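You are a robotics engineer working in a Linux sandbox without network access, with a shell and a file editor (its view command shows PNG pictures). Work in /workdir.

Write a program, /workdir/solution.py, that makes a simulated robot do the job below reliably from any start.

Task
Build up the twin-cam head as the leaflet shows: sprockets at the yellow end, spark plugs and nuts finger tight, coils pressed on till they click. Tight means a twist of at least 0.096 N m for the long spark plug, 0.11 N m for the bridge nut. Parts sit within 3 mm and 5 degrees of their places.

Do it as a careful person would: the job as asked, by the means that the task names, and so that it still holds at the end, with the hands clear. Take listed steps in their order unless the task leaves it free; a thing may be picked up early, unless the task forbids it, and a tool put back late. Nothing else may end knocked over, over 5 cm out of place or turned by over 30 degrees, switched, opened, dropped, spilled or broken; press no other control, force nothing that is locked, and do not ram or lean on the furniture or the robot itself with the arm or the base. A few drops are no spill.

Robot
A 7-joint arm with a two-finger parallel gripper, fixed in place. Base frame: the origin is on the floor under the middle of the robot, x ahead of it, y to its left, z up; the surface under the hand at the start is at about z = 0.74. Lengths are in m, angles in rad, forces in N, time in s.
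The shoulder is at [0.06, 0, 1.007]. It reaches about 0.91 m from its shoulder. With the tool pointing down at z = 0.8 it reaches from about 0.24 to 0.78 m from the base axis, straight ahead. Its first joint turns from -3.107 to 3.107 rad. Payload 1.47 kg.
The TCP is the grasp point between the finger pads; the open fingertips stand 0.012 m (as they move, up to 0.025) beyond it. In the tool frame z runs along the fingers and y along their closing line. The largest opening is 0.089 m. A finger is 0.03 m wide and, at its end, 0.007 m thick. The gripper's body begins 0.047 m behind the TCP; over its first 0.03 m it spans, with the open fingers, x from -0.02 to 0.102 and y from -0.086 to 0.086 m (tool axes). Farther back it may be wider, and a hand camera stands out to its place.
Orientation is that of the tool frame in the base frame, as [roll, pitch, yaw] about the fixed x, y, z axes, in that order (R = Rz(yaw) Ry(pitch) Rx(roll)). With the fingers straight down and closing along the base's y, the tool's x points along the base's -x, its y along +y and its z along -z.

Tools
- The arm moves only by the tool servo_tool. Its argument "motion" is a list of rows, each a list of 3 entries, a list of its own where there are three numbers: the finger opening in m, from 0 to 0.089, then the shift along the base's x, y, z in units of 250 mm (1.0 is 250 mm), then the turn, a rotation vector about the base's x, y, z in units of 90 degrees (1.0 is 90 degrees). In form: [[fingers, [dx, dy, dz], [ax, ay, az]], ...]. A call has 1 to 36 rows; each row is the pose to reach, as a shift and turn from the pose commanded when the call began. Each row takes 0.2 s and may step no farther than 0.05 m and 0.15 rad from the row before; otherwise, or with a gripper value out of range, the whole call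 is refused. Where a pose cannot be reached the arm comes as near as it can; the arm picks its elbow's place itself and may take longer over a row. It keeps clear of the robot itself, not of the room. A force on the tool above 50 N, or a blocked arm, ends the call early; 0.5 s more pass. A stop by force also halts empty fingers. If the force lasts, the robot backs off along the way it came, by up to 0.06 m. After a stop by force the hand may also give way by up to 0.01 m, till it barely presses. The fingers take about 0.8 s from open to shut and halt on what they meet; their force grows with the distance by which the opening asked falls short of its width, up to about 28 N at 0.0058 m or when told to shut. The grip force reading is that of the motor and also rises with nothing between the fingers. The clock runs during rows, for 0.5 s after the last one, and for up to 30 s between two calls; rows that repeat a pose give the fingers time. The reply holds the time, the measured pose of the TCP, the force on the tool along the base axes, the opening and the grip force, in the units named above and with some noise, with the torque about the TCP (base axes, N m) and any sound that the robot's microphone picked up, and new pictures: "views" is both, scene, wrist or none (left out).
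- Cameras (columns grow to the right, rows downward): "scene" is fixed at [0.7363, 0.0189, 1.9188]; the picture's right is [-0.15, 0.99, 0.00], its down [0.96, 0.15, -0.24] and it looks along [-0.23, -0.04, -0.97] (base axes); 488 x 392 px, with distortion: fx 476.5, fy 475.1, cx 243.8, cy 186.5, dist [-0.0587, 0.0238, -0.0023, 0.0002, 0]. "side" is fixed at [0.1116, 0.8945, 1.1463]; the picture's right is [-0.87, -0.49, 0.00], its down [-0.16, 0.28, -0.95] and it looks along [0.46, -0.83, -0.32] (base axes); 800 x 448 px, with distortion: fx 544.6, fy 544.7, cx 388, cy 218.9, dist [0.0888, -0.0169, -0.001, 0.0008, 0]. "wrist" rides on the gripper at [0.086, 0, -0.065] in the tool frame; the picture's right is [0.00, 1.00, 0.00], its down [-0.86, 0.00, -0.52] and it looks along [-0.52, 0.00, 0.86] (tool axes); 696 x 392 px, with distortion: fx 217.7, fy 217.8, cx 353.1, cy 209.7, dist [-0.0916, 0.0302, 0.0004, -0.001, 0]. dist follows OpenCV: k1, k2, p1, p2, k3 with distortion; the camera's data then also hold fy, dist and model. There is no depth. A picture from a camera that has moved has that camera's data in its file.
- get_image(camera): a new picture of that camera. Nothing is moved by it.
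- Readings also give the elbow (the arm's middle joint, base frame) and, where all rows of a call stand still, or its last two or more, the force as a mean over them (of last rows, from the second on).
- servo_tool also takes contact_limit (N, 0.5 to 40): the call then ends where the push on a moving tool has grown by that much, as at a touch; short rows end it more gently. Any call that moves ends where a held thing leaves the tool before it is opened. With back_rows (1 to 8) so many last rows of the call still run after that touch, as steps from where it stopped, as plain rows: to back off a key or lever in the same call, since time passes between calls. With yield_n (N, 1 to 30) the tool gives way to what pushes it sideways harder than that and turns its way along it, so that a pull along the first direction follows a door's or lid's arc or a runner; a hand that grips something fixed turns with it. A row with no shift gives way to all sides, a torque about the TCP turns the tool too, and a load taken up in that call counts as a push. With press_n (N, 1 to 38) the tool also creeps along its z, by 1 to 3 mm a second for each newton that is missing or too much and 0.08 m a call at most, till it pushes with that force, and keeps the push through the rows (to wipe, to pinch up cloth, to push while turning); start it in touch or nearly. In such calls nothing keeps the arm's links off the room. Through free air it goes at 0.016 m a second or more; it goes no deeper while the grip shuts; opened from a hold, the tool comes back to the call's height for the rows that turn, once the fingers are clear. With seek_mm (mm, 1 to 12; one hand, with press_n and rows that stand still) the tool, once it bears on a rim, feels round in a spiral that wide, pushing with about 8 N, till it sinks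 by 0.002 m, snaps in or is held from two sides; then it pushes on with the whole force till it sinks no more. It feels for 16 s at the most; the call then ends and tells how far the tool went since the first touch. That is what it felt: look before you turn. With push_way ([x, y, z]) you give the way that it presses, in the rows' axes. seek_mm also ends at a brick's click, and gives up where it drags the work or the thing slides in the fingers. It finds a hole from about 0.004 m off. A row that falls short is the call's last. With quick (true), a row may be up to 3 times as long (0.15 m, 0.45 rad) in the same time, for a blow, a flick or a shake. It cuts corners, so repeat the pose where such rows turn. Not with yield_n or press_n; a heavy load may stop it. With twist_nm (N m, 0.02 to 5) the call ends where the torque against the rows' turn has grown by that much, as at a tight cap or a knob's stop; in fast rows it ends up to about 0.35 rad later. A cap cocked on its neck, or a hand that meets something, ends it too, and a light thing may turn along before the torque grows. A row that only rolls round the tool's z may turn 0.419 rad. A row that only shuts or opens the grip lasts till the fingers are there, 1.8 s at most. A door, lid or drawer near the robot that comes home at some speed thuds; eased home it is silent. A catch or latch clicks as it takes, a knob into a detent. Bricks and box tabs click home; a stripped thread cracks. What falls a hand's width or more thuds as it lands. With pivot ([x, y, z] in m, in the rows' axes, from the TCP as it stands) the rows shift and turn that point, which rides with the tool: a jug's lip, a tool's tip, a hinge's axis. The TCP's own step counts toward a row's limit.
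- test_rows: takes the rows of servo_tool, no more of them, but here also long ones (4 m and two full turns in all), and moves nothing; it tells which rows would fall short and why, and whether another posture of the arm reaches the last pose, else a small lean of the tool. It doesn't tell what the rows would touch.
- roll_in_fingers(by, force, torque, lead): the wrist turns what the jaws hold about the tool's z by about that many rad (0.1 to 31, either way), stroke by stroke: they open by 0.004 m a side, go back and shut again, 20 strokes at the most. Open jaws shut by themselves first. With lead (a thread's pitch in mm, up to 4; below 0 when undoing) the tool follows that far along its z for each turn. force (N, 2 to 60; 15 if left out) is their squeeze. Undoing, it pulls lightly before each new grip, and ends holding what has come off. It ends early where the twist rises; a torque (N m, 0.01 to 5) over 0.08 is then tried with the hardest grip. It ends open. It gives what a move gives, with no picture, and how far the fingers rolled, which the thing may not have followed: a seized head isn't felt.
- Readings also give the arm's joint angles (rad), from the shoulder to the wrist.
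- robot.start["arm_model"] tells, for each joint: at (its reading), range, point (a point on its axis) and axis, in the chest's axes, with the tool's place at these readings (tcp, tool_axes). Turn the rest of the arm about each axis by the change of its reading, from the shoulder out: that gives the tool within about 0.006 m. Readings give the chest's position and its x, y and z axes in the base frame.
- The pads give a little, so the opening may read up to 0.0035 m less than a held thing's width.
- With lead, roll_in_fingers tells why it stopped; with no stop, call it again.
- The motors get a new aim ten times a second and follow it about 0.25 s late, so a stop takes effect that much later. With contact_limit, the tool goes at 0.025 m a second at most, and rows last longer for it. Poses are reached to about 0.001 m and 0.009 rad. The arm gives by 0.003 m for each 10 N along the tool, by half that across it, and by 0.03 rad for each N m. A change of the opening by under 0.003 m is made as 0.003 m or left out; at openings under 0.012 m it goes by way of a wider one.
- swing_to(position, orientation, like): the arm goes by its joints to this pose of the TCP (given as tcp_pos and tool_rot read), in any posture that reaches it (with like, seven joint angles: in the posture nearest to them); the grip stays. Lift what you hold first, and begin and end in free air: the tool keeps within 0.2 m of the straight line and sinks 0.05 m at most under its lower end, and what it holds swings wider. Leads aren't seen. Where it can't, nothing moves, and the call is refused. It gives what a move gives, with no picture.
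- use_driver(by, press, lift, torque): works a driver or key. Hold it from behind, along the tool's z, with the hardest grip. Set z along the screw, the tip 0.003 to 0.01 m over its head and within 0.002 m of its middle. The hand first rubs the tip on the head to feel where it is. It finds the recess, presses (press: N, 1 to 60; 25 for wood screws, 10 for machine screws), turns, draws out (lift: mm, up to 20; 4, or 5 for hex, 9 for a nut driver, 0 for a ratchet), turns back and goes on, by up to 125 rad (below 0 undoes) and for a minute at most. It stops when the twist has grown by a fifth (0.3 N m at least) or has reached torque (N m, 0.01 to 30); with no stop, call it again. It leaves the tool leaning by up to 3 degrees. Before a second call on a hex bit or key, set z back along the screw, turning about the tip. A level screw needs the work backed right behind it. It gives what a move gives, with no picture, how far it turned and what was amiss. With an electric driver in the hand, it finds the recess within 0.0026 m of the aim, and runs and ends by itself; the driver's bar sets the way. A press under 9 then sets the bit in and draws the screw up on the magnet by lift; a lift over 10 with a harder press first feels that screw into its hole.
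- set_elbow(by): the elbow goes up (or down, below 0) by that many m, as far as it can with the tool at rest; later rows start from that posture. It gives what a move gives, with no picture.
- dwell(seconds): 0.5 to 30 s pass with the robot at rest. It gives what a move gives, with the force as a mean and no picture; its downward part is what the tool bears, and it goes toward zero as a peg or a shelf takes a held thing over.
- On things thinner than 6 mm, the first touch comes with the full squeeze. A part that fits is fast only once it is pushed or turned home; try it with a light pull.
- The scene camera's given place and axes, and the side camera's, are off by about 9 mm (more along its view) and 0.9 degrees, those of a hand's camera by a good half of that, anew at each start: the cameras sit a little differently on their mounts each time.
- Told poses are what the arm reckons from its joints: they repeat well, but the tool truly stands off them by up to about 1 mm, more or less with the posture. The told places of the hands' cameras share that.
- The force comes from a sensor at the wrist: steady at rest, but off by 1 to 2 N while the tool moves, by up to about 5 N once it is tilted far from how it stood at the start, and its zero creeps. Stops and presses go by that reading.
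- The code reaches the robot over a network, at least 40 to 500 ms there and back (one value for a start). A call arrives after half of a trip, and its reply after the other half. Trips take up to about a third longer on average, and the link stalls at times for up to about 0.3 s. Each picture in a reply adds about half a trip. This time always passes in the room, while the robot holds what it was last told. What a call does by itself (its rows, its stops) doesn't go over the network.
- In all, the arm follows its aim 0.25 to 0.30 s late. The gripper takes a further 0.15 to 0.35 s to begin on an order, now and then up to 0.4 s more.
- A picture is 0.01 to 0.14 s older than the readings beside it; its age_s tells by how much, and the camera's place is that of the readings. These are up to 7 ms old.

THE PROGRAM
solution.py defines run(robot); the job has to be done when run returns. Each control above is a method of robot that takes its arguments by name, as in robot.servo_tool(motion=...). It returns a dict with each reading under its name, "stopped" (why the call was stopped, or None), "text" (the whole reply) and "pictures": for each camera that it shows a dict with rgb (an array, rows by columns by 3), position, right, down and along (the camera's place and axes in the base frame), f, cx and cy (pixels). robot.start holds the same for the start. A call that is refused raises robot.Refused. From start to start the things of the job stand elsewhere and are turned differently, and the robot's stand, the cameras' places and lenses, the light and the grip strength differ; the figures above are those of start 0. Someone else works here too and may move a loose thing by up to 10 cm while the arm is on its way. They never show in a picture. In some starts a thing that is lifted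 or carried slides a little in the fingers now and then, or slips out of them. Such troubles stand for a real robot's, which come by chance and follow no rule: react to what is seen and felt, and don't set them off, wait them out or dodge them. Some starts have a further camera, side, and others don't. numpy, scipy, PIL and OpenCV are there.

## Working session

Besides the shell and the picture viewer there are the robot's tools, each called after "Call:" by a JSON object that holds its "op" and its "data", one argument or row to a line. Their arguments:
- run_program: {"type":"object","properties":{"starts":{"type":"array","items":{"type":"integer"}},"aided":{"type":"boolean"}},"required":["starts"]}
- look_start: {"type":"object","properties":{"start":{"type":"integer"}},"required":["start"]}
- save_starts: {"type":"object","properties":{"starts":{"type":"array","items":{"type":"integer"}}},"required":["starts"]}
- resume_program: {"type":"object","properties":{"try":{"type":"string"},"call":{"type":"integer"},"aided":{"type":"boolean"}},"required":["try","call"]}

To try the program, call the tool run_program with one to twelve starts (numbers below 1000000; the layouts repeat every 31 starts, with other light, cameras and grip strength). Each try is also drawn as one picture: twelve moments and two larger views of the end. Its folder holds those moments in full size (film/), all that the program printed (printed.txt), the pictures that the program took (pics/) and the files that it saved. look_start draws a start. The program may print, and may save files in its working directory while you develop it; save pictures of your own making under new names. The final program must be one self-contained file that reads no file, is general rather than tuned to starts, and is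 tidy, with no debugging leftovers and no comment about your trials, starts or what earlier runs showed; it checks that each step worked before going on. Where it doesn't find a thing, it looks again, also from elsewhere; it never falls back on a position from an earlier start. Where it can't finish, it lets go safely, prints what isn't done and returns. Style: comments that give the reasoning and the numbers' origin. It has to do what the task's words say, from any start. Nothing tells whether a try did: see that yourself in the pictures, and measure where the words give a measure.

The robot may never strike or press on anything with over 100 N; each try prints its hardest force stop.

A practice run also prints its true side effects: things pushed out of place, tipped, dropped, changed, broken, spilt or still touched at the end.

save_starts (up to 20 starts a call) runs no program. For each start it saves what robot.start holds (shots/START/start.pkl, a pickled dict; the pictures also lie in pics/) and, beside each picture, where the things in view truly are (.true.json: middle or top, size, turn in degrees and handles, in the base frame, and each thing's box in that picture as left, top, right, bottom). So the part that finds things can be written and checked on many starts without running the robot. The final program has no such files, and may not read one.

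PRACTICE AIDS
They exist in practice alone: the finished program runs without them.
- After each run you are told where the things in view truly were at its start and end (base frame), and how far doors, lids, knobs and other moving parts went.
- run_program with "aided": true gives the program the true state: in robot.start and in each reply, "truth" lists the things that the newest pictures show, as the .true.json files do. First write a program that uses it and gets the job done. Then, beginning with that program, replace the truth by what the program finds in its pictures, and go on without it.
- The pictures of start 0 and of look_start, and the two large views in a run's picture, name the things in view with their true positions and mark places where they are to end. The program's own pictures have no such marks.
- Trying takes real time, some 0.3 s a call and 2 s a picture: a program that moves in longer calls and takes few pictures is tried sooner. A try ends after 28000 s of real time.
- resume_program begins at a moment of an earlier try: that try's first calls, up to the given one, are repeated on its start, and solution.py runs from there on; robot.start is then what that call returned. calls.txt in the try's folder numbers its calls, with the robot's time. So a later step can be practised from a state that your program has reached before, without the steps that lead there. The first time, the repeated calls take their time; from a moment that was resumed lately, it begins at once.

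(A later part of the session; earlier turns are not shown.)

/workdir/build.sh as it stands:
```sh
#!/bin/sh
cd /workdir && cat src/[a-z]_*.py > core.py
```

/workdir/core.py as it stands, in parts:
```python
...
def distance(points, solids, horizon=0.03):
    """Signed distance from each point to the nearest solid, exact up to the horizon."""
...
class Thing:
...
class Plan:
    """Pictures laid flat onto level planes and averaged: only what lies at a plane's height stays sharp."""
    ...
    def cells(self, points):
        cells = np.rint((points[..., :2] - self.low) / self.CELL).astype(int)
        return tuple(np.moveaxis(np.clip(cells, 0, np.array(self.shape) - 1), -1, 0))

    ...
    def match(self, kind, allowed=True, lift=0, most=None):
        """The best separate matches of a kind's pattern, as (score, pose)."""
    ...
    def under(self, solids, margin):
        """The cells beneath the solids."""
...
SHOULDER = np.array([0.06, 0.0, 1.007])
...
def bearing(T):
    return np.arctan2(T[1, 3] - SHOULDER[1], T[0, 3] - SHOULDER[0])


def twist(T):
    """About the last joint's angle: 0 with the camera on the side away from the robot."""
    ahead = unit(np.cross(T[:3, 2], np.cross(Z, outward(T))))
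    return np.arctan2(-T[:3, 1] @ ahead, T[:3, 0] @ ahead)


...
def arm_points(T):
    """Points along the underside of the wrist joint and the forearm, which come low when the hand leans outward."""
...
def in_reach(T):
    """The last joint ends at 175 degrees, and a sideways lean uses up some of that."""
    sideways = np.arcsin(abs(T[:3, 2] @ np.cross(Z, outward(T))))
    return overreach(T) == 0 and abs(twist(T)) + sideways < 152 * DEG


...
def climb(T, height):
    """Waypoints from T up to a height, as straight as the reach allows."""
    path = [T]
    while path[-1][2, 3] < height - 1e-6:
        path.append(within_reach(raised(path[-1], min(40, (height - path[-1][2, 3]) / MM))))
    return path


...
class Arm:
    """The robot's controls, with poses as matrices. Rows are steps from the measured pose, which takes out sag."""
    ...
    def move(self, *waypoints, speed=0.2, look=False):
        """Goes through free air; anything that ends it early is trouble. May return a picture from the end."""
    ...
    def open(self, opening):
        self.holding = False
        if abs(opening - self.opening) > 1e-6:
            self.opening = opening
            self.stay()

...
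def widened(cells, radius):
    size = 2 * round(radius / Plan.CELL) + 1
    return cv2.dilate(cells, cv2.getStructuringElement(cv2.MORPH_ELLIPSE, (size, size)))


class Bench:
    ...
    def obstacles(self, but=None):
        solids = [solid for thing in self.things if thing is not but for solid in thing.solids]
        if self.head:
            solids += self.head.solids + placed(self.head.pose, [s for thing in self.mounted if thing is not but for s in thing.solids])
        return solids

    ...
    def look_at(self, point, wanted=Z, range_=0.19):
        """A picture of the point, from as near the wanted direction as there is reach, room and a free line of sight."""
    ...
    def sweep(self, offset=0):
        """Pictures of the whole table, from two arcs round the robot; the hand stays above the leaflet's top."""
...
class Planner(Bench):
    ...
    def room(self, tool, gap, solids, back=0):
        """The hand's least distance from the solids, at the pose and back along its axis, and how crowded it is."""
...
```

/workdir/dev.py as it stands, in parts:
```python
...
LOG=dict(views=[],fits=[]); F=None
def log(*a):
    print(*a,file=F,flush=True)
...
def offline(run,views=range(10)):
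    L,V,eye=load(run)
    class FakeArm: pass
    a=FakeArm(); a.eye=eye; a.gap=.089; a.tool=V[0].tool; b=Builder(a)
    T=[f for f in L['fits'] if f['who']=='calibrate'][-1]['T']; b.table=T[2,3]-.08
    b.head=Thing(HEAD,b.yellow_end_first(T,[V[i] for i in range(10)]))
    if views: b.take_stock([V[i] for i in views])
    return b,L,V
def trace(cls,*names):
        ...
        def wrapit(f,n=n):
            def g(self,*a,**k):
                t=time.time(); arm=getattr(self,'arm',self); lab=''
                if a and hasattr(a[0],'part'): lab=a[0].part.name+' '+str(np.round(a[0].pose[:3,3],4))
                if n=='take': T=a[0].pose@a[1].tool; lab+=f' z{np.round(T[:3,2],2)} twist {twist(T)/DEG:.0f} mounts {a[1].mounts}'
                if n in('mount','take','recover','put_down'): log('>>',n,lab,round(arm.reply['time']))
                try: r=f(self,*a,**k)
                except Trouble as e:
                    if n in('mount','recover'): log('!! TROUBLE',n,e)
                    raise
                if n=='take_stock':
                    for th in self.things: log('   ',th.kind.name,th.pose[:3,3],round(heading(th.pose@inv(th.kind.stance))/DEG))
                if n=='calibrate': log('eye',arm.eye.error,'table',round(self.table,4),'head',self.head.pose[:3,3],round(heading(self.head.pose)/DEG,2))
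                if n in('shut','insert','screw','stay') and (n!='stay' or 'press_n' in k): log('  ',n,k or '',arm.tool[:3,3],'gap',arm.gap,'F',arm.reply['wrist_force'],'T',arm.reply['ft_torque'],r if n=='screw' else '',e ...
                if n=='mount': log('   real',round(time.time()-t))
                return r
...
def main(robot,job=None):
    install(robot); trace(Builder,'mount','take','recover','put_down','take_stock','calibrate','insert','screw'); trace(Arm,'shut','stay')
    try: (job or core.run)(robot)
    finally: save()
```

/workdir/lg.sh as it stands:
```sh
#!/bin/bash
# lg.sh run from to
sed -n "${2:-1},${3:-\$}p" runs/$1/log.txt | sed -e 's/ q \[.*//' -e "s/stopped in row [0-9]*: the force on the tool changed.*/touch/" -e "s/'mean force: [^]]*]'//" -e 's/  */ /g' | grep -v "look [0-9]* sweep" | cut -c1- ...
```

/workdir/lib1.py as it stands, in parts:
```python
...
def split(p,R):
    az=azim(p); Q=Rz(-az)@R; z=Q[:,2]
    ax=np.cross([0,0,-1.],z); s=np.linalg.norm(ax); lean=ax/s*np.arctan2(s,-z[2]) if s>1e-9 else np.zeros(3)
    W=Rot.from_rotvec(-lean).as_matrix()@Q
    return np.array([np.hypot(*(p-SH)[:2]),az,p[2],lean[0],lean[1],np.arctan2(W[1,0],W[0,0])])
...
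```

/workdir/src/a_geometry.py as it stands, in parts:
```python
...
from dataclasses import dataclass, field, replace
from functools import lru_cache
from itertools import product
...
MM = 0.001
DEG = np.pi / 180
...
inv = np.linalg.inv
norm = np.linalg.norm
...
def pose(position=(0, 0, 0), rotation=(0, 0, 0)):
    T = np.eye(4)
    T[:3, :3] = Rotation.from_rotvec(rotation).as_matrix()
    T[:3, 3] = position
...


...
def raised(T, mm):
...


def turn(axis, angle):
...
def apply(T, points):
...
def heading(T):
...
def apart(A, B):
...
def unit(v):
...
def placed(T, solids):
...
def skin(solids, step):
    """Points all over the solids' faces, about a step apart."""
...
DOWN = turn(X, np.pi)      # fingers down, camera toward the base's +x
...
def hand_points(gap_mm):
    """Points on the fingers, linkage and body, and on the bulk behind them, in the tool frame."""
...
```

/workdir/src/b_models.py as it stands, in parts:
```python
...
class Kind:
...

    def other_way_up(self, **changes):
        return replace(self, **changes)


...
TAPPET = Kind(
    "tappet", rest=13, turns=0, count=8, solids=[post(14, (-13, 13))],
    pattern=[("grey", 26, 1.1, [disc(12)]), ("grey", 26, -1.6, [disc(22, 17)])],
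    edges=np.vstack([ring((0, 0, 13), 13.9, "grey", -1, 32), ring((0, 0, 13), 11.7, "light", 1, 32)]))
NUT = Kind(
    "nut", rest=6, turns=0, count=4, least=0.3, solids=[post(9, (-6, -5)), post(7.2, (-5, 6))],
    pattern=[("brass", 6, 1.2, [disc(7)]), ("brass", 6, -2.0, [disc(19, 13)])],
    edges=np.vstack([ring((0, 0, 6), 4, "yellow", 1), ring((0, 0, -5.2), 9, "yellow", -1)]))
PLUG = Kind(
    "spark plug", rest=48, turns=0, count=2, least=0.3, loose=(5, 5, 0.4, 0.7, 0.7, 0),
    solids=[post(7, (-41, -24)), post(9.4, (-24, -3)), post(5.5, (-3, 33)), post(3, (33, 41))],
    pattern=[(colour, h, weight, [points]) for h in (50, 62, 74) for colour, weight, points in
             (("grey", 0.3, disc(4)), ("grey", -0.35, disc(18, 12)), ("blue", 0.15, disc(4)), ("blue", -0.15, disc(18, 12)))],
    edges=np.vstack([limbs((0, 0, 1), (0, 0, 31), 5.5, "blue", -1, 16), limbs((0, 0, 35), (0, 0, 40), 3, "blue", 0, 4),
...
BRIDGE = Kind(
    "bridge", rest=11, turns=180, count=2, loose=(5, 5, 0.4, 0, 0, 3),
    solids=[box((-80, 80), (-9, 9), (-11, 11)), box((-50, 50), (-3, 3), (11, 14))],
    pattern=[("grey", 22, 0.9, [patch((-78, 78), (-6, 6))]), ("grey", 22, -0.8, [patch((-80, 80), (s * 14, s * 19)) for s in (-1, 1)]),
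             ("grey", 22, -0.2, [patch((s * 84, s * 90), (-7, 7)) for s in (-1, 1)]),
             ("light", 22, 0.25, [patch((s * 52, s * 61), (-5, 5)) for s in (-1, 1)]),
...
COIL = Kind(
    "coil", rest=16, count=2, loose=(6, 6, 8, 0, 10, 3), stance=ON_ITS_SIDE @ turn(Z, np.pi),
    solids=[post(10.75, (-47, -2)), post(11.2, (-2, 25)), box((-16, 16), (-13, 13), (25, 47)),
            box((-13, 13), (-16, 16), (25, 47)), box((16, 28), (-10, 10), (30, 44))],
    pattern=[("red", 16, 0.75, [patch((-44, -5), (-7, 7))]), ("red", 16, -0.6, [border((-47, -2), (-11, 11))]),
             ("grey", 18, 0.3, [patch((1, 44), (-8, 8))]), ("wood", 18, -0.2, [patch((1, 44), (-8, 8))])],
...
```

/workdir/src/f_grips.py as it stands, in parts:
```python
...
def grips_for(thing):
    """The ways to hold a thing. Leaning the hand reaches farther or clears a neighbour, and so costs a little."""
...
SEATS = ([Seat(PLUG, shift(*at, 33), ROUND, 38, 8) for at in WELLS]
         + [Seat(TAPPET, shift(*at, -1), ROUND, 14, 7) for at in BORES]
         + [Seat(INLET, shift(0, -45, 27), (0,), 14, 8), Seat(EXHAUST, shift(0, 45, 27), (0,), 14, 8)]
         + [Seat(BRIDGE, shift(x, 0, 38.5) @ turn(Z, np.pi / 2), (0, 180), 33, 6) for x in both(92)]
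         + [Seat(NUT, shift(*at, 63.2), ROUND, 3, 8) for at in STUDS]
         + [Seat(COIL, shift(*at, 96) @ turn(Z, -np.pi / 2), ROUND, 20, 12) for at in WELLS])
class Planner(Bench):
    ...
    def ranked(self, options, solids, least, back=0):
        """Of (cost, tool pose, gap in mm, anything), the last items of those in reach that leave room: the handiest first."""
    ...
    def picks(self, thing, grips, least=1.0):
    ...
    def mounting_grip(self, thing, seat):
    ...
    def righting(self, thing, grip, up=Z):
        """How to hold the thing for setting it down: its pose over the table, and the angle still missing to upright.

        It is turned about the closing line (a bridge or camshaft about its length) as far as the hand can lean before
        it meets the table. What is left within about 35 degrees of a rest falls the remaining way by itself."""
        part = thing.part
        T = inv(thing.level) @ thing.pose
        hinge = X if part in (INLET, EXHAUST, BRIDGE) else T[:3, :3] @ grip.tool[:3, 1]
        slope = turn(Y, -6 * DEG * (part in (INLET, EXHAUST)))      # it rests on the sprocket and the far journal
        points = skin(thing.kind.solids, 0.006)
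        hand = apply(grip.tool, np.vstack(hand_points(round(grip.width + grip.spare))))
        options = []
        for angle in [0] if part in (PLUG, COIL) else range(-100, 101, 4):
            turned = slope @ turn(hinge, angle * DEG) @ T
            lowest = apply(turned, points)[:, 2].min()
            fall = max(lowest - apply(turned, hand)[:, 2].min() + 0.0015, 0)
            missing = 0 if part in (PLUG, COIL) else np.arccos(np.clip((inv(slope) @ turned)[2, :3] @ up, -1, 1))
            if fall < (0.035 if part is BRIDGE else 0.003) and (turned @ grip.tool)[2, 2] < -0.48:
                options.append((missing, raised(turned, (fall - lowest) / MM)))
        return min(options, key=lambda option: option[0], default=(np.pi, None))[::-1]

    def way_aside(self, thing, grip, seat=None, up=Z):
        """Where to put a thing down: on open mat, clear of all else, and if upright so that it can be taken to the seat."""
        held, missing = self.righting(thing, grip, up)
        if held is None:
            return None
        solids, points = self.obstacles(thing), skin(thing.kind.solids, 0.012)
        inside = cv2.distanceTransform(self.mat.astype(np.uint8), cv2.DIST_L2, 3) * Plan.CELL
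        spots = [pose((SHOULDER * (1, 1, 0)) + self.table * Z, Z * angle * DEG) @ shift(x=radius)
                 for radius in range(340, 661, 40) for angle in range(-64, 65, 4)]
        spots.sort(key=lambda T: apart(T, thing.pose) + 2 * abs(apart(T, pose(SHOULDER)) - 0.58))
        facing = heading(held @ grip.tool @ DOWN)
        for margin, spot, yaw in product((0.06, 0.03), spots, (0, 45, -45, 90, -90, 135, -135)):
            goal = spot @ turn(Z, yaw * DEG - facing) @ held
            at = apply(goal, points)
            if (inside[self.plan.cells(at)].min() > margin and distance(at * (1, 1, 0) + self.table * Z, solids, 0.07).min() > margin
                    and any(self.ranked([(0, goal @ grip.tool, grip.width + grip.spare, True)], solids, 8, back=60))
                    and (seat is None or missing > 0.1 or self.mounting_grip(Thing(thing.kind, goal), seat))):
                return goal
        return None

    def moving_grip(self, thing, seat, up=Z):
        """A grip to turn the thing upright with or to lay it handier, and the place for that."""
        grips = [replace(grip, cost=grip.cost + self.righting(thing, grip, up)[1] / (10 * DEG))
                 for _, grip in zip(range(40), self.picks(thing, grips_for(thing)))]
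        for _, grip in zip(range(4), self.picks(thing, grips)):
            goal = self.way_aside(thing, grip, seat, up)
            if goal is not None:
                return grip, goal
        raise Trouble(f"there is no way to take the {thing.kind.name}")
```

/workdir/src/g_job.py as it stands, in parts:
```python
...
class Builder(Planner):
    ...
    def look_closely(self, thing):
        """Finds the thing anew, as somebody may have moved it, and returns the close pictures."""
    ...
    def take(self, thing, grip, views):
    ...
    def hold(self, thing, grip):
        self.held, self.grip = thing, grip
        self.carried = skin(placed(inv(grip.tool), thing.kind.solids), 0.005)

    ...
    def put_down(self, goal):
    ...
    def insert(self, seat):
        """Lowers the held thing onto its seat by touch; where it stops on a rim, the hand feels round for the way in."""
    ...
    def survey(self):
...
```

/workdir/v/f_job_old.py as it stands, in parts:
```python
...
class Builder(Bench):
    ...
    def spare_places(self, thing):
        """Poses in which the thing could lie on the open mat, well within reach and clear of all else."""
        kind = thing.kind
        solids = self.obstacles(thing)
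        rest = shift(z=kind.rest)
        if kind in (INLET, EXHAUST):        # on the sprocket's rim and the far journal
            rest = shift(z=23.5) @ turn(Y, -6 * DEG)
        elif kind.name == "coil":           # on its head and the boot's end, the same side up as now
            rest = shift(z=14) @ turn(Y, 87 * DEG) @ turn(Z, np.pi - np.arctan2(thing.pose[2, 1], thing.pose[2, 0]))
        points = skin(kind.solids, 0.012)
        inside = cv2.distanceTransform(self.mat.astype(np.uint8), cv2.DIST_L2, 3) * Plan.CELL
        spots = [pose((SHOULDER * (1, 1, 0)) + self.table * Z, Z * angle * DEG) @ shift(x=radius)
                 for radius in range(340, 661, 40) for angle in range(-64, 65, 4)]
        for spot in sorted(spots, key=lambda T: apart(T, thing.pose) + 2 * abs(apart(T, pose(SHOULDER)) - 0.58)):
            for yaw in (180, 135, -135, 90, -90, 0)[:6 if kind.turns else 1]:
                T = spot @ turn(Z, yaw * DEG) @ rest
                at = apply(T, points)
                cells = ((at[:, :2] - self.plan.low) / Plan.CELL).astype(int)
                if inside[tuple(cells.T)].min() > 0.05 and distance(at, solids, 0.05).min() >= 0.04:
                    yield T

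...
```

View /workdir/v/a.png

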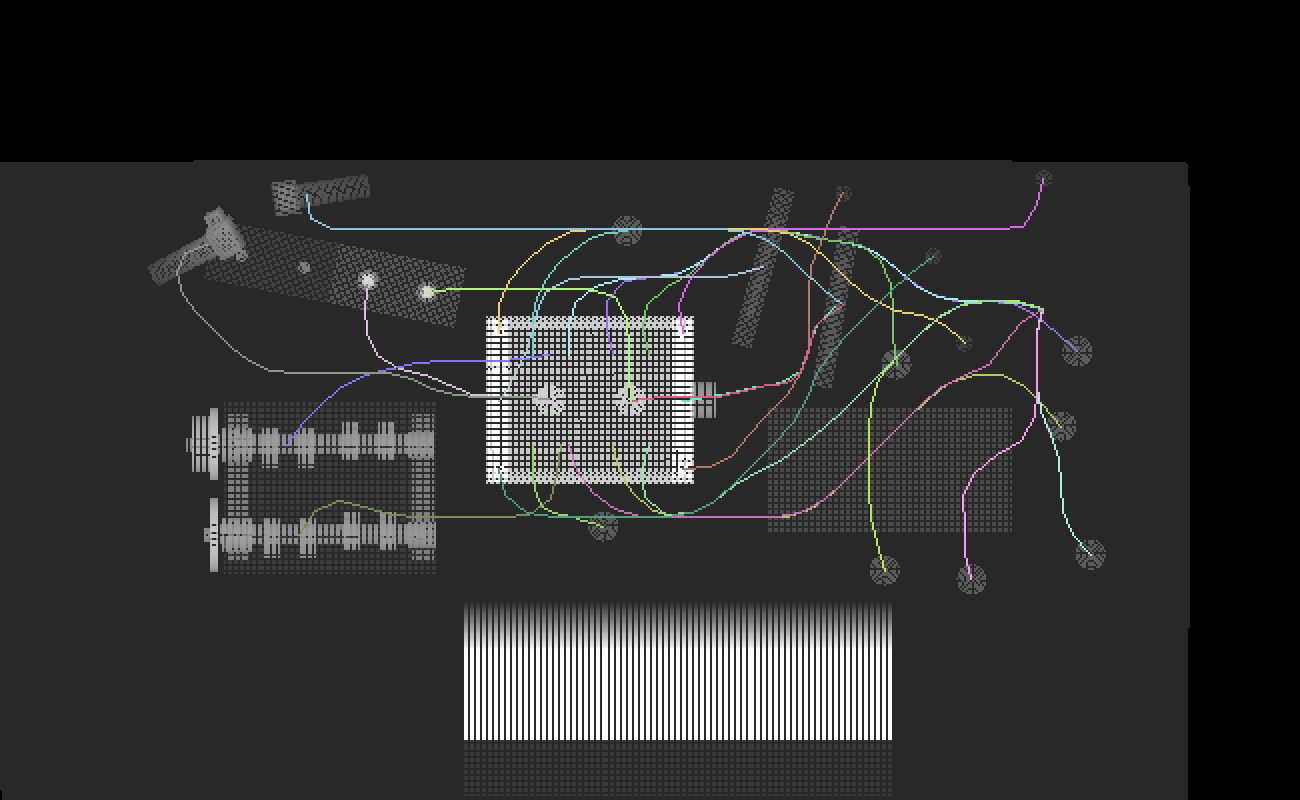

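```bash
cd /workdir && python - <<'EOF'
p='src/f_grips.py'; s=open(p).read()
old=s[s.index("        points = skin(thing.kind.solids, 0.006)\n"):s.index("    def way_aside")]
new='''        angles = np.arange(-100, 101, 4) * DEG if part not in (PLUG, COIL) else np.zeros(1)
        ups = Rotation.from_rotvec(np.outer(angles, hinge)).as_matrix() @ T[:3, :3]
        missing = np.arccos(np.clip(ups[:, 2] @ up, -1, 1)) * (len(angles) > 1)
        ups = slope[2, :3] @ ups
        hand = apply(grip.tool, np.vstack(hand_points(round(grip.width + grip.spare))))
        lowest = (ups @ part.hull.T).min(1)
        falls = np.maximum(lowest - (ups @ hand.T).min(1) + 0.0015, 0)
        feasible = (falls < (0.035 if part is BRIDGE else 0.003)) & (ups @ grip.tool[:3, 2] < -0.48)
        if not feasible.any():
            return None, np.pi
        best = np.argmin(np.where(feasible, missing, 9))
        return raised(slope @ turn(hinge, angles[best]) @ T, (falls[best] - lowest[best]) / MM), missing[best]

'''
s=s.replace(old,new)
s=s.replace('''        grips = [replace(grip, cost=grip.cost + self.righting(thing, grip, up)[1] / (10 * DEG))
                 for _, grip in zip(range(40), self.picks(thing, grips_for(thing)))]''','''        grips = [replace(grip, cost=grip.cost + self.righting(thing, grip, up)[1] / (10 * DEG)) for grip in grips_for(thing)]''')
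s=s.replace("solids, points = self.obstacles(thing), skin(thing.kind.solids, 0.012)","solids, points = self.obstacles(thing), thing.part.hull")
s=s.replace("for margin, spot, yaw in product((0.06, 0.03), spots,","margins = (0.06, 0.035) if missing > 0.1 else (0.035,)      # what falls over needs more room\n        for margin, spot, yaw in product(margins, spots,")
open(p,'w').write(s)
p='src/b_models.py'; s=open(p).read()
s=s.replace('''    def other_way_up(''','''    @cached_property
    def hull(self):
        return skin(self.solids, 0.006)

    def other_way_up(''')
open(p,'w').write(s)
p='src/a_geometry.py'; s=open(p).read()
s=s.replace("from functools import lru_cache","from functools import cached_property, lru_cache")
open(p,'w').write(s)
p='src/g_job.py'; s=open(p).read()
s=s.replace("skin(placed(inv(grip.tool), thing.kind.solids), 0.005)","apply(inv(grip.tool), thing.part.hull)")
open(p,'w').write(s)
EOF
./build.sh
cat > exp1.py <<'EOF'
from dev import *
def settle(b,th):
    T=th.pose.copy(); part=th.part
    if part is BRIDGE:
        F=th.level; th.pose=pose(T[:3,3],Z*heading(F))@inv(F)@T; th.pose[2,3]=b.table+.009; return
    a=th.axis; goal=Z*np.sign(a[2]) if abs(a[2])>.7 else unit(a*(1,1,0)); w=np.cross(a,goal)
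    th.pose=pose(rotation=unit(w)*np.arcsin(min(norm(w),1)))@T; th.pose[:3,3]=T[:3,3]; th.pose[2,3]=b.table+{TAPPET:.0135,NUT:.0062,PLUG:.008}[part]
def shots(b,th,tag):
    v=b.look_at(th.pose[:3,3],range_=.18); P=th.pose[:3,3]
    if th.part is NUT:
        m=Plan([v],b.table,P[:2]-.06,P[:2]+.06).match(NUT,most=1)
        if m: th.pose[:2,3]=m[0][1][:2,3]
    else:
        t=min((t for t in b.arm.reply['truth'] if th.kind.name.split()[-1] in t['name']),key=lambda t:norm(np.array(t['centre'])-P)); log('truth',t)
        th.pose[:2,3]=t['centre'][:2]
    vs=[v]+[b.look_at(th.pose[:3,3],Z+.7*np.array([np.cos(a),np.sin(a),0]),.15) for a in (bearing(th.pose)+np.array([.6,2.2,-1.6]))]
    LOG.setdefault('fallen',[]).append(dict(tag=tag,part=th.kind.name,pose=th.pose.copy(),views=[v.index for v in vs])); log('FALLEN',tag,th.pose[:3,3],th.axis,[v.index for v in vs])
def lay(b,th,up,tag,views=None):
    grip,goal=b.moving_grip(th,None,up); log('missing',b.righting(th,grip,up)[1]/DEG)
    b.take(th,grip,views); b.put_down(goal); settle(b,th); shots(b,th,tag)
def attempt(b,f,*a):
    try: f(*a)
    except Trouble as e:
        log('!! TROUBLE',e); b.held=b.carried=None; b.arm.move(*climb(b.arm.tool,1.03))
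def near(b,part): return sorted([t for t in b.things if t.part is part],key=lambda t:abs(apart(t.pose,pose(SHOULDER))-.58))
def job(robot):
    b=Builder(Arm(robot)); b.survey()
    if abs(robot.start['tcp_pos'][1]-.1796)<1e-3:
        for s in (SEATS[0],SEATS[-2]): attempt(b,b.mount,s)
        def turn2(th,n,tag):
            lay(b,th,X,tag+' side',b.look_closely(th))
            if n>1: lay(b,th,-Z,tag+' down')
        for part in (TAPPET,NUT):
            ths=near(b,part)
            attempt(b,turn2,ths[0],2,part.name); attempt(b,turn2,ths[1],1,part.name)
        th=near(b,BRIDGE)[0]; attempt(b,lambda:lay(b,th,Y,'bridge side',b.look_closely(th)))
        def plug():
            th=near(b,PLUG)[0]; vs=b.look_closely(th)
            g=next(b.picks(th,[g for g in grips_for(th) if g.tool[2,2]>-.9 and g.tool[2,0]<0])); b.take(th,g,vs)
            tool=pose((.55,-.47,0),Z*-.7)@DOWN@turn(Y,58*DEG); tool[2,3]=b.table+.003-apply(tool,np.vstack([*hand_points(24),b.carried]))[:,2].min()
            b.put_down(tool@inv(g.tool)); settle(b,th); shots(b,th,'plug')
        attempt(b,plug)
        LOG['sweep2']=[v.index for v in b.sweep()]
    else:
        for s in [SEATS[i] for i in (1,10,11,13,16,17,19)]: attempt(b,b.mount,s)
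def run(robot): main(robot,job)
EOF
cat > solution.py <<'EOF'
import sys
sys.path.insert(0,'/workdir')
from exp1 import run
EOF
cat > t2b.py <<'EOF'
from exp1 import *
b,L,V=offline('014_start0')
for part,up in ((TAPPET,X),(NUT,X),(BRIDGE,Y)):
    th=near(b,part)[0]
    for u in (up,-Z,Z,Z):
        t=time.time(); g,goal=b.moving_grip(th,None,u); T=th.pose@g.tool; G=goal@g.tool
        print(part.name,np.round(T[:3,2],2),round(twist(T)/DEG),'->',np.round(G[:3,2],2),round(twist(G)/DEG),goal[:3,3],round(b.righting(th,g,u)[1]/DEG),round(time.time()-t,1)); th.pose=goal; settle(b,th)
EOF
python t2b.py
```

```text
tappet [-0.5  -0.   -0.87] 24 -> [ 0.61  0.59 -0.53] 0 [0.4484 0.3751 0.7549] 2 0.3
tappet [-0.19 -0.18 -0.97] 0 -> [ 0.54  0.69 -0.48] 0 [0.4171 0.457  0.7567] 14 0.1
tappet [ 0.19 -0.46 -0.87] -55 -> [ 0.52  0.67 -0.53] 0 [0.4171 0.457  0.7552] 92 0.2
tappet [-0.16 -0.2  -0.97] 0 -> [ 0.54  0.69 -0.48] 0 [0.4171 0.457  0.7568] 14 0.1
nut [ 0. -0. -1.] 54 -> [ 0.62  0.6  -0.5 ] 0 [0.4484 0.3751 0.7516] 30 0.1
nut [-0. -0. -1.] 0 -> [ 0.62  0.6  -0.5 ] 0 [0.4484 0.3751 0.7494] 30 0.1
nut [-0. -0. -1.] 0 -> [ 0.62  0.6  -0.5 ] 0 [0.4484 0.3751 0.7497] 120 0.3
nut [-0. -0. -1.] 0 -> [ 0.62  0.6  -0.5 ] 0 [0.4484 0.3751 0.7505] 30 0.1
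Traceback (most recent call last):
  File "/workdir/t2b.py", line 6, in <module>
    t=time.time(); g,goal=b.moving_grip(th,None,u); T=th.pose@g.tool; G=goal@g.tool
                          ~~~~~~~~~~~~~^^^^^^^^^^^
  File "/workdir/core.py", line 1254, in moving_grip
    raise Trouble(f"there is no way to take the {thing.kind.name}")
core.Trouble: there is no way to take the bridge
```

```bash
cd /workdir && cat > t2c.py <<'EOF'
from exp1 import *
b,L,V=offline('014_start0')
th=near(b,BRIDGE)[0]
gs=[replace(g,cost=g.cost+b.righting(th,g,Y)[1]/(10*DEG)) for g in grips_for(th)]
for _,g in zip(range(4),b.picks(th,gs)):
    H,m=b.righting(th,g,Y); print(np.round(g.tool[:3,2],2),m/DEG,H[:3,3],np.round((H@g.tool)[:3,2],2))
    T=pose((.5,.35,b.table),Z*(.6-heading(H@g.tool@DOWN)))@H@g.tool; print(in_reach(T),twist(T)/DEG,b.room(T,28,[]),arm_points(T)[:,2].min(),apply(T,np.vstack(hand_points(28)))[:,2].min())
EOF
python t2c.py
```

```text
[-0.   -0.26 -0.97] 14.0 [0.     0.     0.0302] [-0.    0.87 -0.48]
True 13.098984084736426 (np.float64(0.012), np.float64(0.0)) 0.8631085090449896 0.7422697700749598
[-0.   -0.14 -0.99] 21.999999999999996 [0.     0.     0.0287] [-0.    0.87 -0.5 ]
True 12.663983329306634 (np.float64(0.012), np.float64(0.0)) 0.8652789308211428 0.7422697700749599
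[ 0.  0. -1.] 30.000000000000004 [0.     0.     0.0286] [ 0.    0.87 -0.5 ]
True 12.652085964009935 (np.float64(0.012), np.float64(0.0)) 0.865265596018196 0.7422697700749598
[ 0.  0. -1.] 30.000000000000004 [0.     0.     0.0296] [ 0.    0.87 -0.5 ]
True 12.314686876802671 (np.float64(0.012), np.float64(0.0)) 0.8648871758459189 0.7422697700749598
```

```bash
cd /workdir && cat >> t2c.py <<'EOF'
t=time.time()
try: print(b.moving_grip(th,None,Y)[1][:3,3],time.time()-t)
except Trouble as e: print(e,time.time()-t)
for s in b.obstacles(th)[:0]: pass
at=apply(pose((.55,-.5,b.table))@H,BRIDGE.hull); print(at.min(0),at.max(0),distance(at*(1,1,0)+b.table*Z,b.obstacles(th),.07).min(), b.plan.cells(at)[0][:3])
EOF
python t2c.py | tail -2; sed -n 1,12p t2b.py
```

```text
there is no way to take the bridge 10.73824667930603
[ 0.47   -0.514   0.7571] [ 0.63   -0.486   0.7836] 0.0188343504855974 [210 210 210]
from exp1 import *
b,L,V=offline('014_start0')
for part,up in ((TAPPET,X),(NUT,X),(BRIDGE,Y)):
    th=near(b,part)[0]
    for u in (up,-Z,Z,Z):
        t=time.time(); g,goal=b.moving_grip(th,None,u); T=th.pose@g.tool; G=goal@g.tool
        print(part.name,np.round(T[:3,2],2),round(twist(T)/DEG),'->',np.round(G[:3,2],2),round(twist(G)/DEG),goal[:3,3],round(b.righting(th,g,u)[1]/DEG),round(time.time()-t,1)); th.pose=goal; settle(b,th)
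```

```bash
cd /workdir && python - <<'EOF'
p='src/f_grips.py'; s=open(p).read()
old=s[s.index("        margins = (0.06"):s.index("    def moving_grip")]
new='''        goals = [spot @ turn(Z, yaw * DEG - facing) @ held for spot in spots for yaw in (0, 45, -45, 90, -90, 135, -135)]
        margins = [free[self.plan.cells(apply(goal, thing.part.hull))].min() for goal in goals]
        for least in (0.06, 0.035, 0.018)[int(missing < 0.1):]:       # what falls over needs more room
            for goal, margin in zip(goals, margins):
                if (margin > least and any(self.ranked([(0, goal @ grip.tool, grip.width + grip.spare, True)], solids, 8, back=60))
                        and (seat is None or missing > 0.1 or self.mounting_grip(Thing(thing.kind, goal), seat))):
                    return goal
        return None

'''
s=s.replace(old,new)
old=s[s.index("        solids, points = self.obstacles(thing), thing.part.hull"):s.index("        spots = [pose(")]
new='''        solids = self.obstacles(thing)
        taken = (widened(np.uint8(~self.mat), 0.02) > 0) | self.plan.under(solids, 0)
        free = cv2.distanceTransform(np.uint8(~taken), cv2.DIST_L2, 3) * Plan.CELL
'''
s=s.replace(old,new).replace("range(340, 661, 40) for angle in range(-64, 65, 4)","range(340, 701, 30) for angle in range(-66, 67, 3)")
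open(p,'w').write(s)
EOF
./build.sh; python t2b.py | tail -5
```

```text
nut [-0. -0. -1.] 0 -> [ 0.58  0.64 -0.5 ] 0 [0.428  0.4087 0.7505] 30 0.2
bridge [ 0.04  0.26 -0.97] 35 -> [ 0.84 -0.23 -0.48] -62 [0.4584 0.23   0.7709] 14 0.4
bridge [-0.25  0.07 -0.97] -46 -> [ 0.84 -0.23 -0.48] -62 [0.4584 0.23   0.7752] 14 0.4
bridge [-0.25  0.07 -0.97] -47 -> [ 0.84 -0.23 -0.48] -62 [0.4584 0.23   0.7709] 104 1.0
bridge [-0.25  0.07 -0.97] -47 -> [ 0.84 -0.23 -0.48] -62 [0.4584 0.23   0.7723] 14 0.5
```

Call:
{"op": "run_program", "data": {
  "starts": [0,1],
  "aided": true
}}

```text
start 0: the program crashed; ended at 365 s after 161 calls; force stops 0; side effects: none; picture: runs/015_start0/film.png
truly, at the start (base frame, m): bucket tappet middle [0.533, 0.255, 0.753], turned 155.0 degrees; bucket tappet middle [0.596, 0.421, 0.753], turned -119.0 degrees; bucket tappet middle [0.74, 0.245, 0.753], turned -10.0 degrees; bucket tappet middle [0.521, 0.437, 0.753], turned -101.0 degrees; bucket tappet middle [0.749, 0.332, 0.753], turned 41.0 degrees; bucket tappet middle [0.398, -0.013, 0.753], turned -34.0 degrees; bucket tappet middle [0.724, 0.45, 0.753], turned 107.0 degrees; bucket tappet middle [0.696, -0.037, 0.753], turned 117.0 degrees; inlet camshaft middle [0.614, -0.33, 0.783], turned -90.0 degrees; exhaust camshaft middle [0.704, -0.321, 0.783], turned -90.0 degrees; cam bridge middle [0.437, 0.123, 0.752], turned -106.0 degrees; cam bridge middle [0.476, 0.196, 0.752], turned 80.0 degrees; long spark plug middle [0.461, -0.213, 0.788], turned -101.0 degrees; long spark plug middle [0.45, -0.272, 0.788], turned -101.0 degrees; pencil coil middle [0.362, -0.318, 0.76], turned -170.0 degrees; pencil coil middle [0.418, -0.45, 0.762], turned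 -63.0 degrees
truly, at the end (base frame, m): 
Traceback (most recent call last):
  File "/workdir/exp1.py", line 46, in run
    def run(robot): main(robot,job)
                    ~~~~^^^^^^^^^^^
  File "/workdir/dev.py", line 81, in main
    try: (job or core.run)(robot)
         ~~~~~~~~~~~~~~~~~^^^^^^^
  File "/workdir/exp1.py", line 35, in job
    attempt(b,turn2,ths[0],2,part.name); attempt(b,turn2,ths[1],1,part.name)
    ~~~~~~~^^^^^^^^^^^^^^^^^^^^^^^^^^^^
  File "/workdir/exp1.py", line 22, in attempt
    try: f(*a)
         ~^^^^
  File "/workdir/exp1.py", line 32, in turn2
    if n>1: lay(b,th,-Z,tag+' down')
            ~~~^^^^^^^^^^^^^^^^^^^^^
  File "/workdir/exp1.py", line 20, in lay
    b.take(th,grip,views); b.put_down(goal); settle(b,th); shots(b,th,tag)
                                                           ~~~~~^^^^^^^^^^
  File "/workdir/exp1.py", line 14, in shots
    t=min((t for t in b.arm.reply['truth'] if th.kind.name.split()[-1] in t['name']),key=lambda t:norm(np.array(t['centre'])-P)); log('truth',t)
ValueError: min() iterable argument is empty

start 1: the program ran to its end; ended at 900 s after 300 calls; force stops 0; side effects: none; picture: runs/015_start1/film.png
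truly, at the start (base frame, m): bucket tappet middle [0.371, 0.338, 0.753], turned -77.0 degrees; bucket tappet middle [0.709, 0.154, 0.753], turned -45.0 degrees; bucket tappet middle [0.698, 0.011, 0.753], turned -105.0 degrees; bucket tappet middle [0.467, 0.156, 0.753], turned -4.0 degrees; bucket tappet middle [0.329, 0.176, 0.753], turned -127.0 degrees; bucket tappet middle [0.717, 0.424, 0.753], turned 92.0 degrees; bucket tappet middle [0.347, 0.425, 0.753], turned -121.0 degrees; bucket tappet middle [0.633, 0.48, 0.753], turned 103.0 degrees; inlet camshaft middle [0.503, -0.357, 0.783], turned -89.0 degrees; exhaust camshaft middle [0.676, -0.405, 0.768], turned 140.0 degrees; cam bridge middle [0.388, 0.045, 0.752], turned -168.0 degrees; cam bridge middle [0.434, 0.265, 0.752], turned -83.0 degrees; long spark plug middle [0.376, -0.191, 0.788], turned -86.0 degrees; long spark plug middle [0.379, -0.251, 0.788], turned -86.0 degrees; pencil coil middle [0.377, -0.318, 0.799], turned -86.0 degrees; pencil coil middle [0.325, -0.395, 0.754], turned 58.0 degrees
truly, at the end (base frame, m): bucket tappet middle [0.371, 0.338, 0.753], turned -77.0 degrees; bucket tappet middle [0.709, 0.154, 0.753], turned -45.0 degrees; bucket tappet middle [0.698, 0.011, 0.753], turned -105.0 degrees; bucket tappet middle [0.467, 0.156, 0.753], turned -4.0 degrees; bucket tappet middle [0.329, 0.176, 0.753], turned -127.0 degrees; bucket tappet middle [0.717, 0.424, 0.753], turned 92.0 degrees; bucket tappet middle [0.347, 0.425, 0.753], turned -121.0 degrees; bucket tappet middle [0.633, 0.48, 0.753], turned 103.0 degrees; inlet camshaft middle [0.475, -0.018, 0.847], turned -90.0 degrees; exhaust camshaft middle [0.565, -0.01, 0.847], turned -90.0 degrees; cam bridge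 middle [0.388, 0.045, 0.752], turned -168.0 degrees; cam bridge middle [0.519, -0.092, 0.86], turned -90.0 degrees; long spark plug middle [0.52, -0.04, 0.848], turned -65.0 degrees; long spark plug middle [0.379, -0.251, 0.788], turned -86.0 degrees; pencil coil middle [0.377, -0.318, 0.799], turned -86.0 degrees; pencil coil middle [0.325, -0.395, 0.754], turned 58.0 degrees
```

```bash
cd /workdir; ls -la --time-style=full-iso runs/015*/log.* runs/015*/solution.py
```

```text
-rw-r--r-- 1 agent agent 18269425 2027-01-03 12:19:16.770108219 +0000 runs/015_start0/log.pkl
-rw-r--r-- 1 agent agent    10367 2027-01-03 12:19:16.750108218 +0000 runs/015_start0/log.txt
-rw-r--r-- 1 agent agent       62 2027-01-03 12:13:18.617405498 +0000 runs/015_start0/solution.py
-rw-r--r-- 1 agent agent 21928601 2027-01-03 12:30:21.622132519 +0000 runs/015_start1/log.pkl
-rw-r--r-- 1 agent agent    15705 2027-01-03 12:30:20.262132469 +0000 runs/015_start1/log.txt
-rw-r--r-- 1 agent agent       62 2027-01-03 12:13:19.287299238 +0000 runs/015_start1/solution.py
```

```bash
cd /workdir && ls -la --time-style=full-iso runs/015_start1/pics | sed -n '4,5p;30p'; grep real runs/015_start1/log.txt | tr '\n' ' '; ./lg.sh 015_start0 40 | grep -v "fit [0-9]* take\| look .* shots" | cut -c1-230
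```

```text
-rw-r--r-- 1 agent agent    277 1970-01-01 00:00:00.000000000 +0000 000_scene.json
-rw-r--r-- 1 agent agent 281006 1970-01-01 00:00:00.000000000 +0000 000_scene.png
-rw-r--r-- 1 agent agent    277 1970-01-01 00:00:00.000000000 +0000 029_wrist.json
   real 91    real 49    real 83    real 44    real 233    real 419  tappet [ 0.6949 -0.0377 0.7536] 0
 nut [0.3621 0.2019 0.7469] 0
 nut [0.3475 0.4027 0.747 ] 0
 nut [0.5118 0.3231 0.747 ] 0
 nut [0.4251 0.2919 0.7469] 0
>> mount spark plug [-0.04 0. 0.033] 68
 look 17 look_closely 92 [ 0.4237 -0.1796 0.8626]
 fit 42 refit spark plug [17] [ 0.4609 -0.2139 0.7889] d [ 0.1 0. -0. ] [-0.1 0. 0. ] share 0.79
>> take spark plug [ 0.4609 -0.2139 0.7889] z[-0. -0.01 -1. ] twist 2 mounts True 92
 look 18 take 97 [ 0.4611 -0.2133 0.8754]
 shut [ 0.461 -0.2142 0.8155] gap 0.0104 F [0.1, -0.2, 0.0] T [0.05, 0.01, 0.0] []
 look 19 carry 110 [ 0.57 -0.0106 0.9275]
 fit 45 check_grip spark plug [19] [ 0.5702 -0.0105 0.9013] d [ 0.1 0. -0.2] [0. 0.5 0. ] share 0.17
 stop feel 114 [0.5701, -0.0104, 0.8805] F [0.4, -0.4, 0.2] g 0.0104 touch
 insert [ 0.5701 -0.0104 0.8805] gap 0.0104 F [0.4, -0.4, 0.2] T [0.12, 0.05, 0.01] []
 stop g 175 [0.5699, -0.0108, 0.8757] F [-0.3, -0.3, 0.2] g 0.0164 the twist at the wrist rose to the torque asked for [, 'fingers rolled: 4.416', 'strokes: 4']
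 screw [ 0.5699 -0.0108 0.8757] gap 0.0164 F [-0.3, -0.3, 0.2] T [0.04, -0.05, 0.0] 24.884939157633077 [, 'fingers rolled: 4.416', 'strokes: 4']
 look 20 check_head 182 [ 0.5293 -0.0466 0.9604]
 fit 46 check_head head [20] [ 0.5694 -0.0503 0.8209] d [-0.2 0.3 -0. ] [0. 0. 0.] share 0.98
 fit 47 mount spark plug [20] [ 0.5695 -0.0102 0.8487] d [-0.2 0.4 -0.2] [0. 0. 0.] share 1.0
 real 102
>> mount coil [-0.04 0. 0.096] 182
 look 21 look_closely 190 [ 0.3963 -0.4153 0.8427]
 look 22 look_closely 192 [ 0.4348 -0.3936 0.8554]
 look 23 look_closely 197 [ 0.3618 -0.4338 0.8502]
 fit 48 refit coil [21, 22, 23] [ 0.423 -0.446 0.7622] d [ 0.6 -0.5 -0.2] [-1.2 -0.3 -1. ] share 0.73
>> take coil [ 0.423 -0.446 0.7622] z[ 0.23 -0.46 -0.86] twist 11 mounts True 197
 look 24 take 202 [ 0.4116 -0.4245 0.8311]
 shut [ 0.4263 -0.4515 0.7798] gap 0.022 F [0.2, -0.7, 0.3] T [0.07, -0.02, -0.01] []
 look 25 carry 219 [ 0.5774 -0.0273 0.945 ]
 fit 51 check_grip coil [25] [ 0.5694 -0.0104 0.9468] d [-0.4 0.2 -0.2] [ 0.6 0.3 -0. ] share 0.85
 insert [ 0.5772 -0.0275 0.9098] gap 0.022 F [0.1, -0.2, -1.4] T [0.01, 0.01, 0.06] []
 look 26 press_on 235 [ 0.5014 -0.0099 0.9898]
 look 27 press_on 238 [ 0.5552 -0.0533 1.0132]
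 look 28 press_on 242 [0.5556 0.0334 1.0126]
 fit 52 press_on coil [26, 27, 28] [ 0.57 -0.0107 0.8965] d [ 0.3 -0.1 -20.4] [-0.1 -1.6 -0. ] share 0.41
 look 29 press_on 247 [ 0.5694 -0.0106 0.9957]
 shut [ 0.5695 -0.0107 0.9506] gap 0.0364 F [-0.1, -0.2, 0.5] T [0.07, 0.0, -0.01] []
 look 30 press_on 254 [ 0.5698 -0.0105 0.9505]
 stay {'press_n': 10} [ 0.5701 -0.0106 0.9504] gap 0.032 F [-3.8, -0.3, 10.1] T [0.05, 0.31, 0.01] []
 look 31 press_on 258 [ 0.5701 -0.0106 0.9504]
 stay {'press_n': 20} [ 0.5711 -0.0107 0.9501] gap 0.032 F [-6.9, -0.2, 20.3] T [0.11, 0.44, 0.01] []
 look 32 press_on 261 [ 0.5711 -0.0107 0.9501]
 stop stay 264 [0.5712, -0.0106, 0.9488] F [-14.5, 0.1, 29.8] g 0.032 None [, 'heard: snap']
 stay {'press_n': 30} [ 0.5712 -0.0106 0.9488] gap 0.032 F [-14.5, 0.1, 29.8] T [0.11, 0.31, 0.01] [, 'heard: snap']
 look 33 press_on 264 [ 0.5712 -0.0106 0.9488]
 stay {'press_n': 38} [ 0.5738 -0.0106 0.9402] gap 0.032 F [-10.9, -0.6, 34.5] T [0.13, -0.03, 0.04] []
 look 34 press_on 268 [ 0.5738 -0.0106 0.9401]
 look 35 check_head 276 [ 0.5445 -0.0822 0.9607]
 fit 53 check_head head [35] [ 0.5697 -0.0506 0.8209] d [0.1 0. 0. ] [ 0. 0. -0.1] share 0.87
 fit 54 mount coil [35] [ 0.5744 -0.0102 0.8863] d [-0. 0.1 0. ] [-0. -0. 0.] share 0.17
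 real 102
 look 36 look_closely 284 [0.4971 0.2352 0.8339]
 fit 55 refit tappet [36] [0.5327 0.2551 0.754 ] d [ 0.3 0. -0. ] [0. 0. 0.] share 0.98
missing 1.9999999999999472
>> take tappet [0.5327 0.2551 0.754 ] z[-0.5 -0. -0.87] twist 24 mounts False 284
 look 37 take 291 [0.5753 0.2558 0.8286]
 shut [0.5454 0.255 0.7763] gap 0.028 F [-0.2, -0.2, 0.2] T [0.05, -0.05, -0.01] []
>> put_down 299
 look 38 carry 306 [0.4116 0.3522 0.7807]
 stop feel 308 [0.4123, 0.3521, 0.7677] F [-0.1, 0.1, -0.1] g 0.0276 touch
truth {'name': 'bucket tappet', 'centre': [0.428, 0.369, 0.754], 'size': [0.028, 0.028, 0.026], 'yaw': 134.0, 'tilt': 90, 'foot_top_z': [0.735, 0.773]}
FALLEN tappet side [0.428 0.369 0.7544] [-0.7085 -0.7057 0. ] [39, 40, 41, 42]
missing 14.000000000000027
>> take tappet [0.428 0.369 0.7544] z[-0.18 -0.18 -0.97] twist 0 mounts False 329
 shut [0.4329 0.3739 0.7748] gap 0.0276 F [0.0, -0.4, 0.2] T [0.03, -0.05, 0.0] []
>> put_down 342
 look 43 carry 353 [ 0.4188 -0.5148 0.7803]
 stop feel 355 [0.4184, -0.5149, 0.7677] F [0.2, -0.2, 0.2] g 0.0276 touch
```

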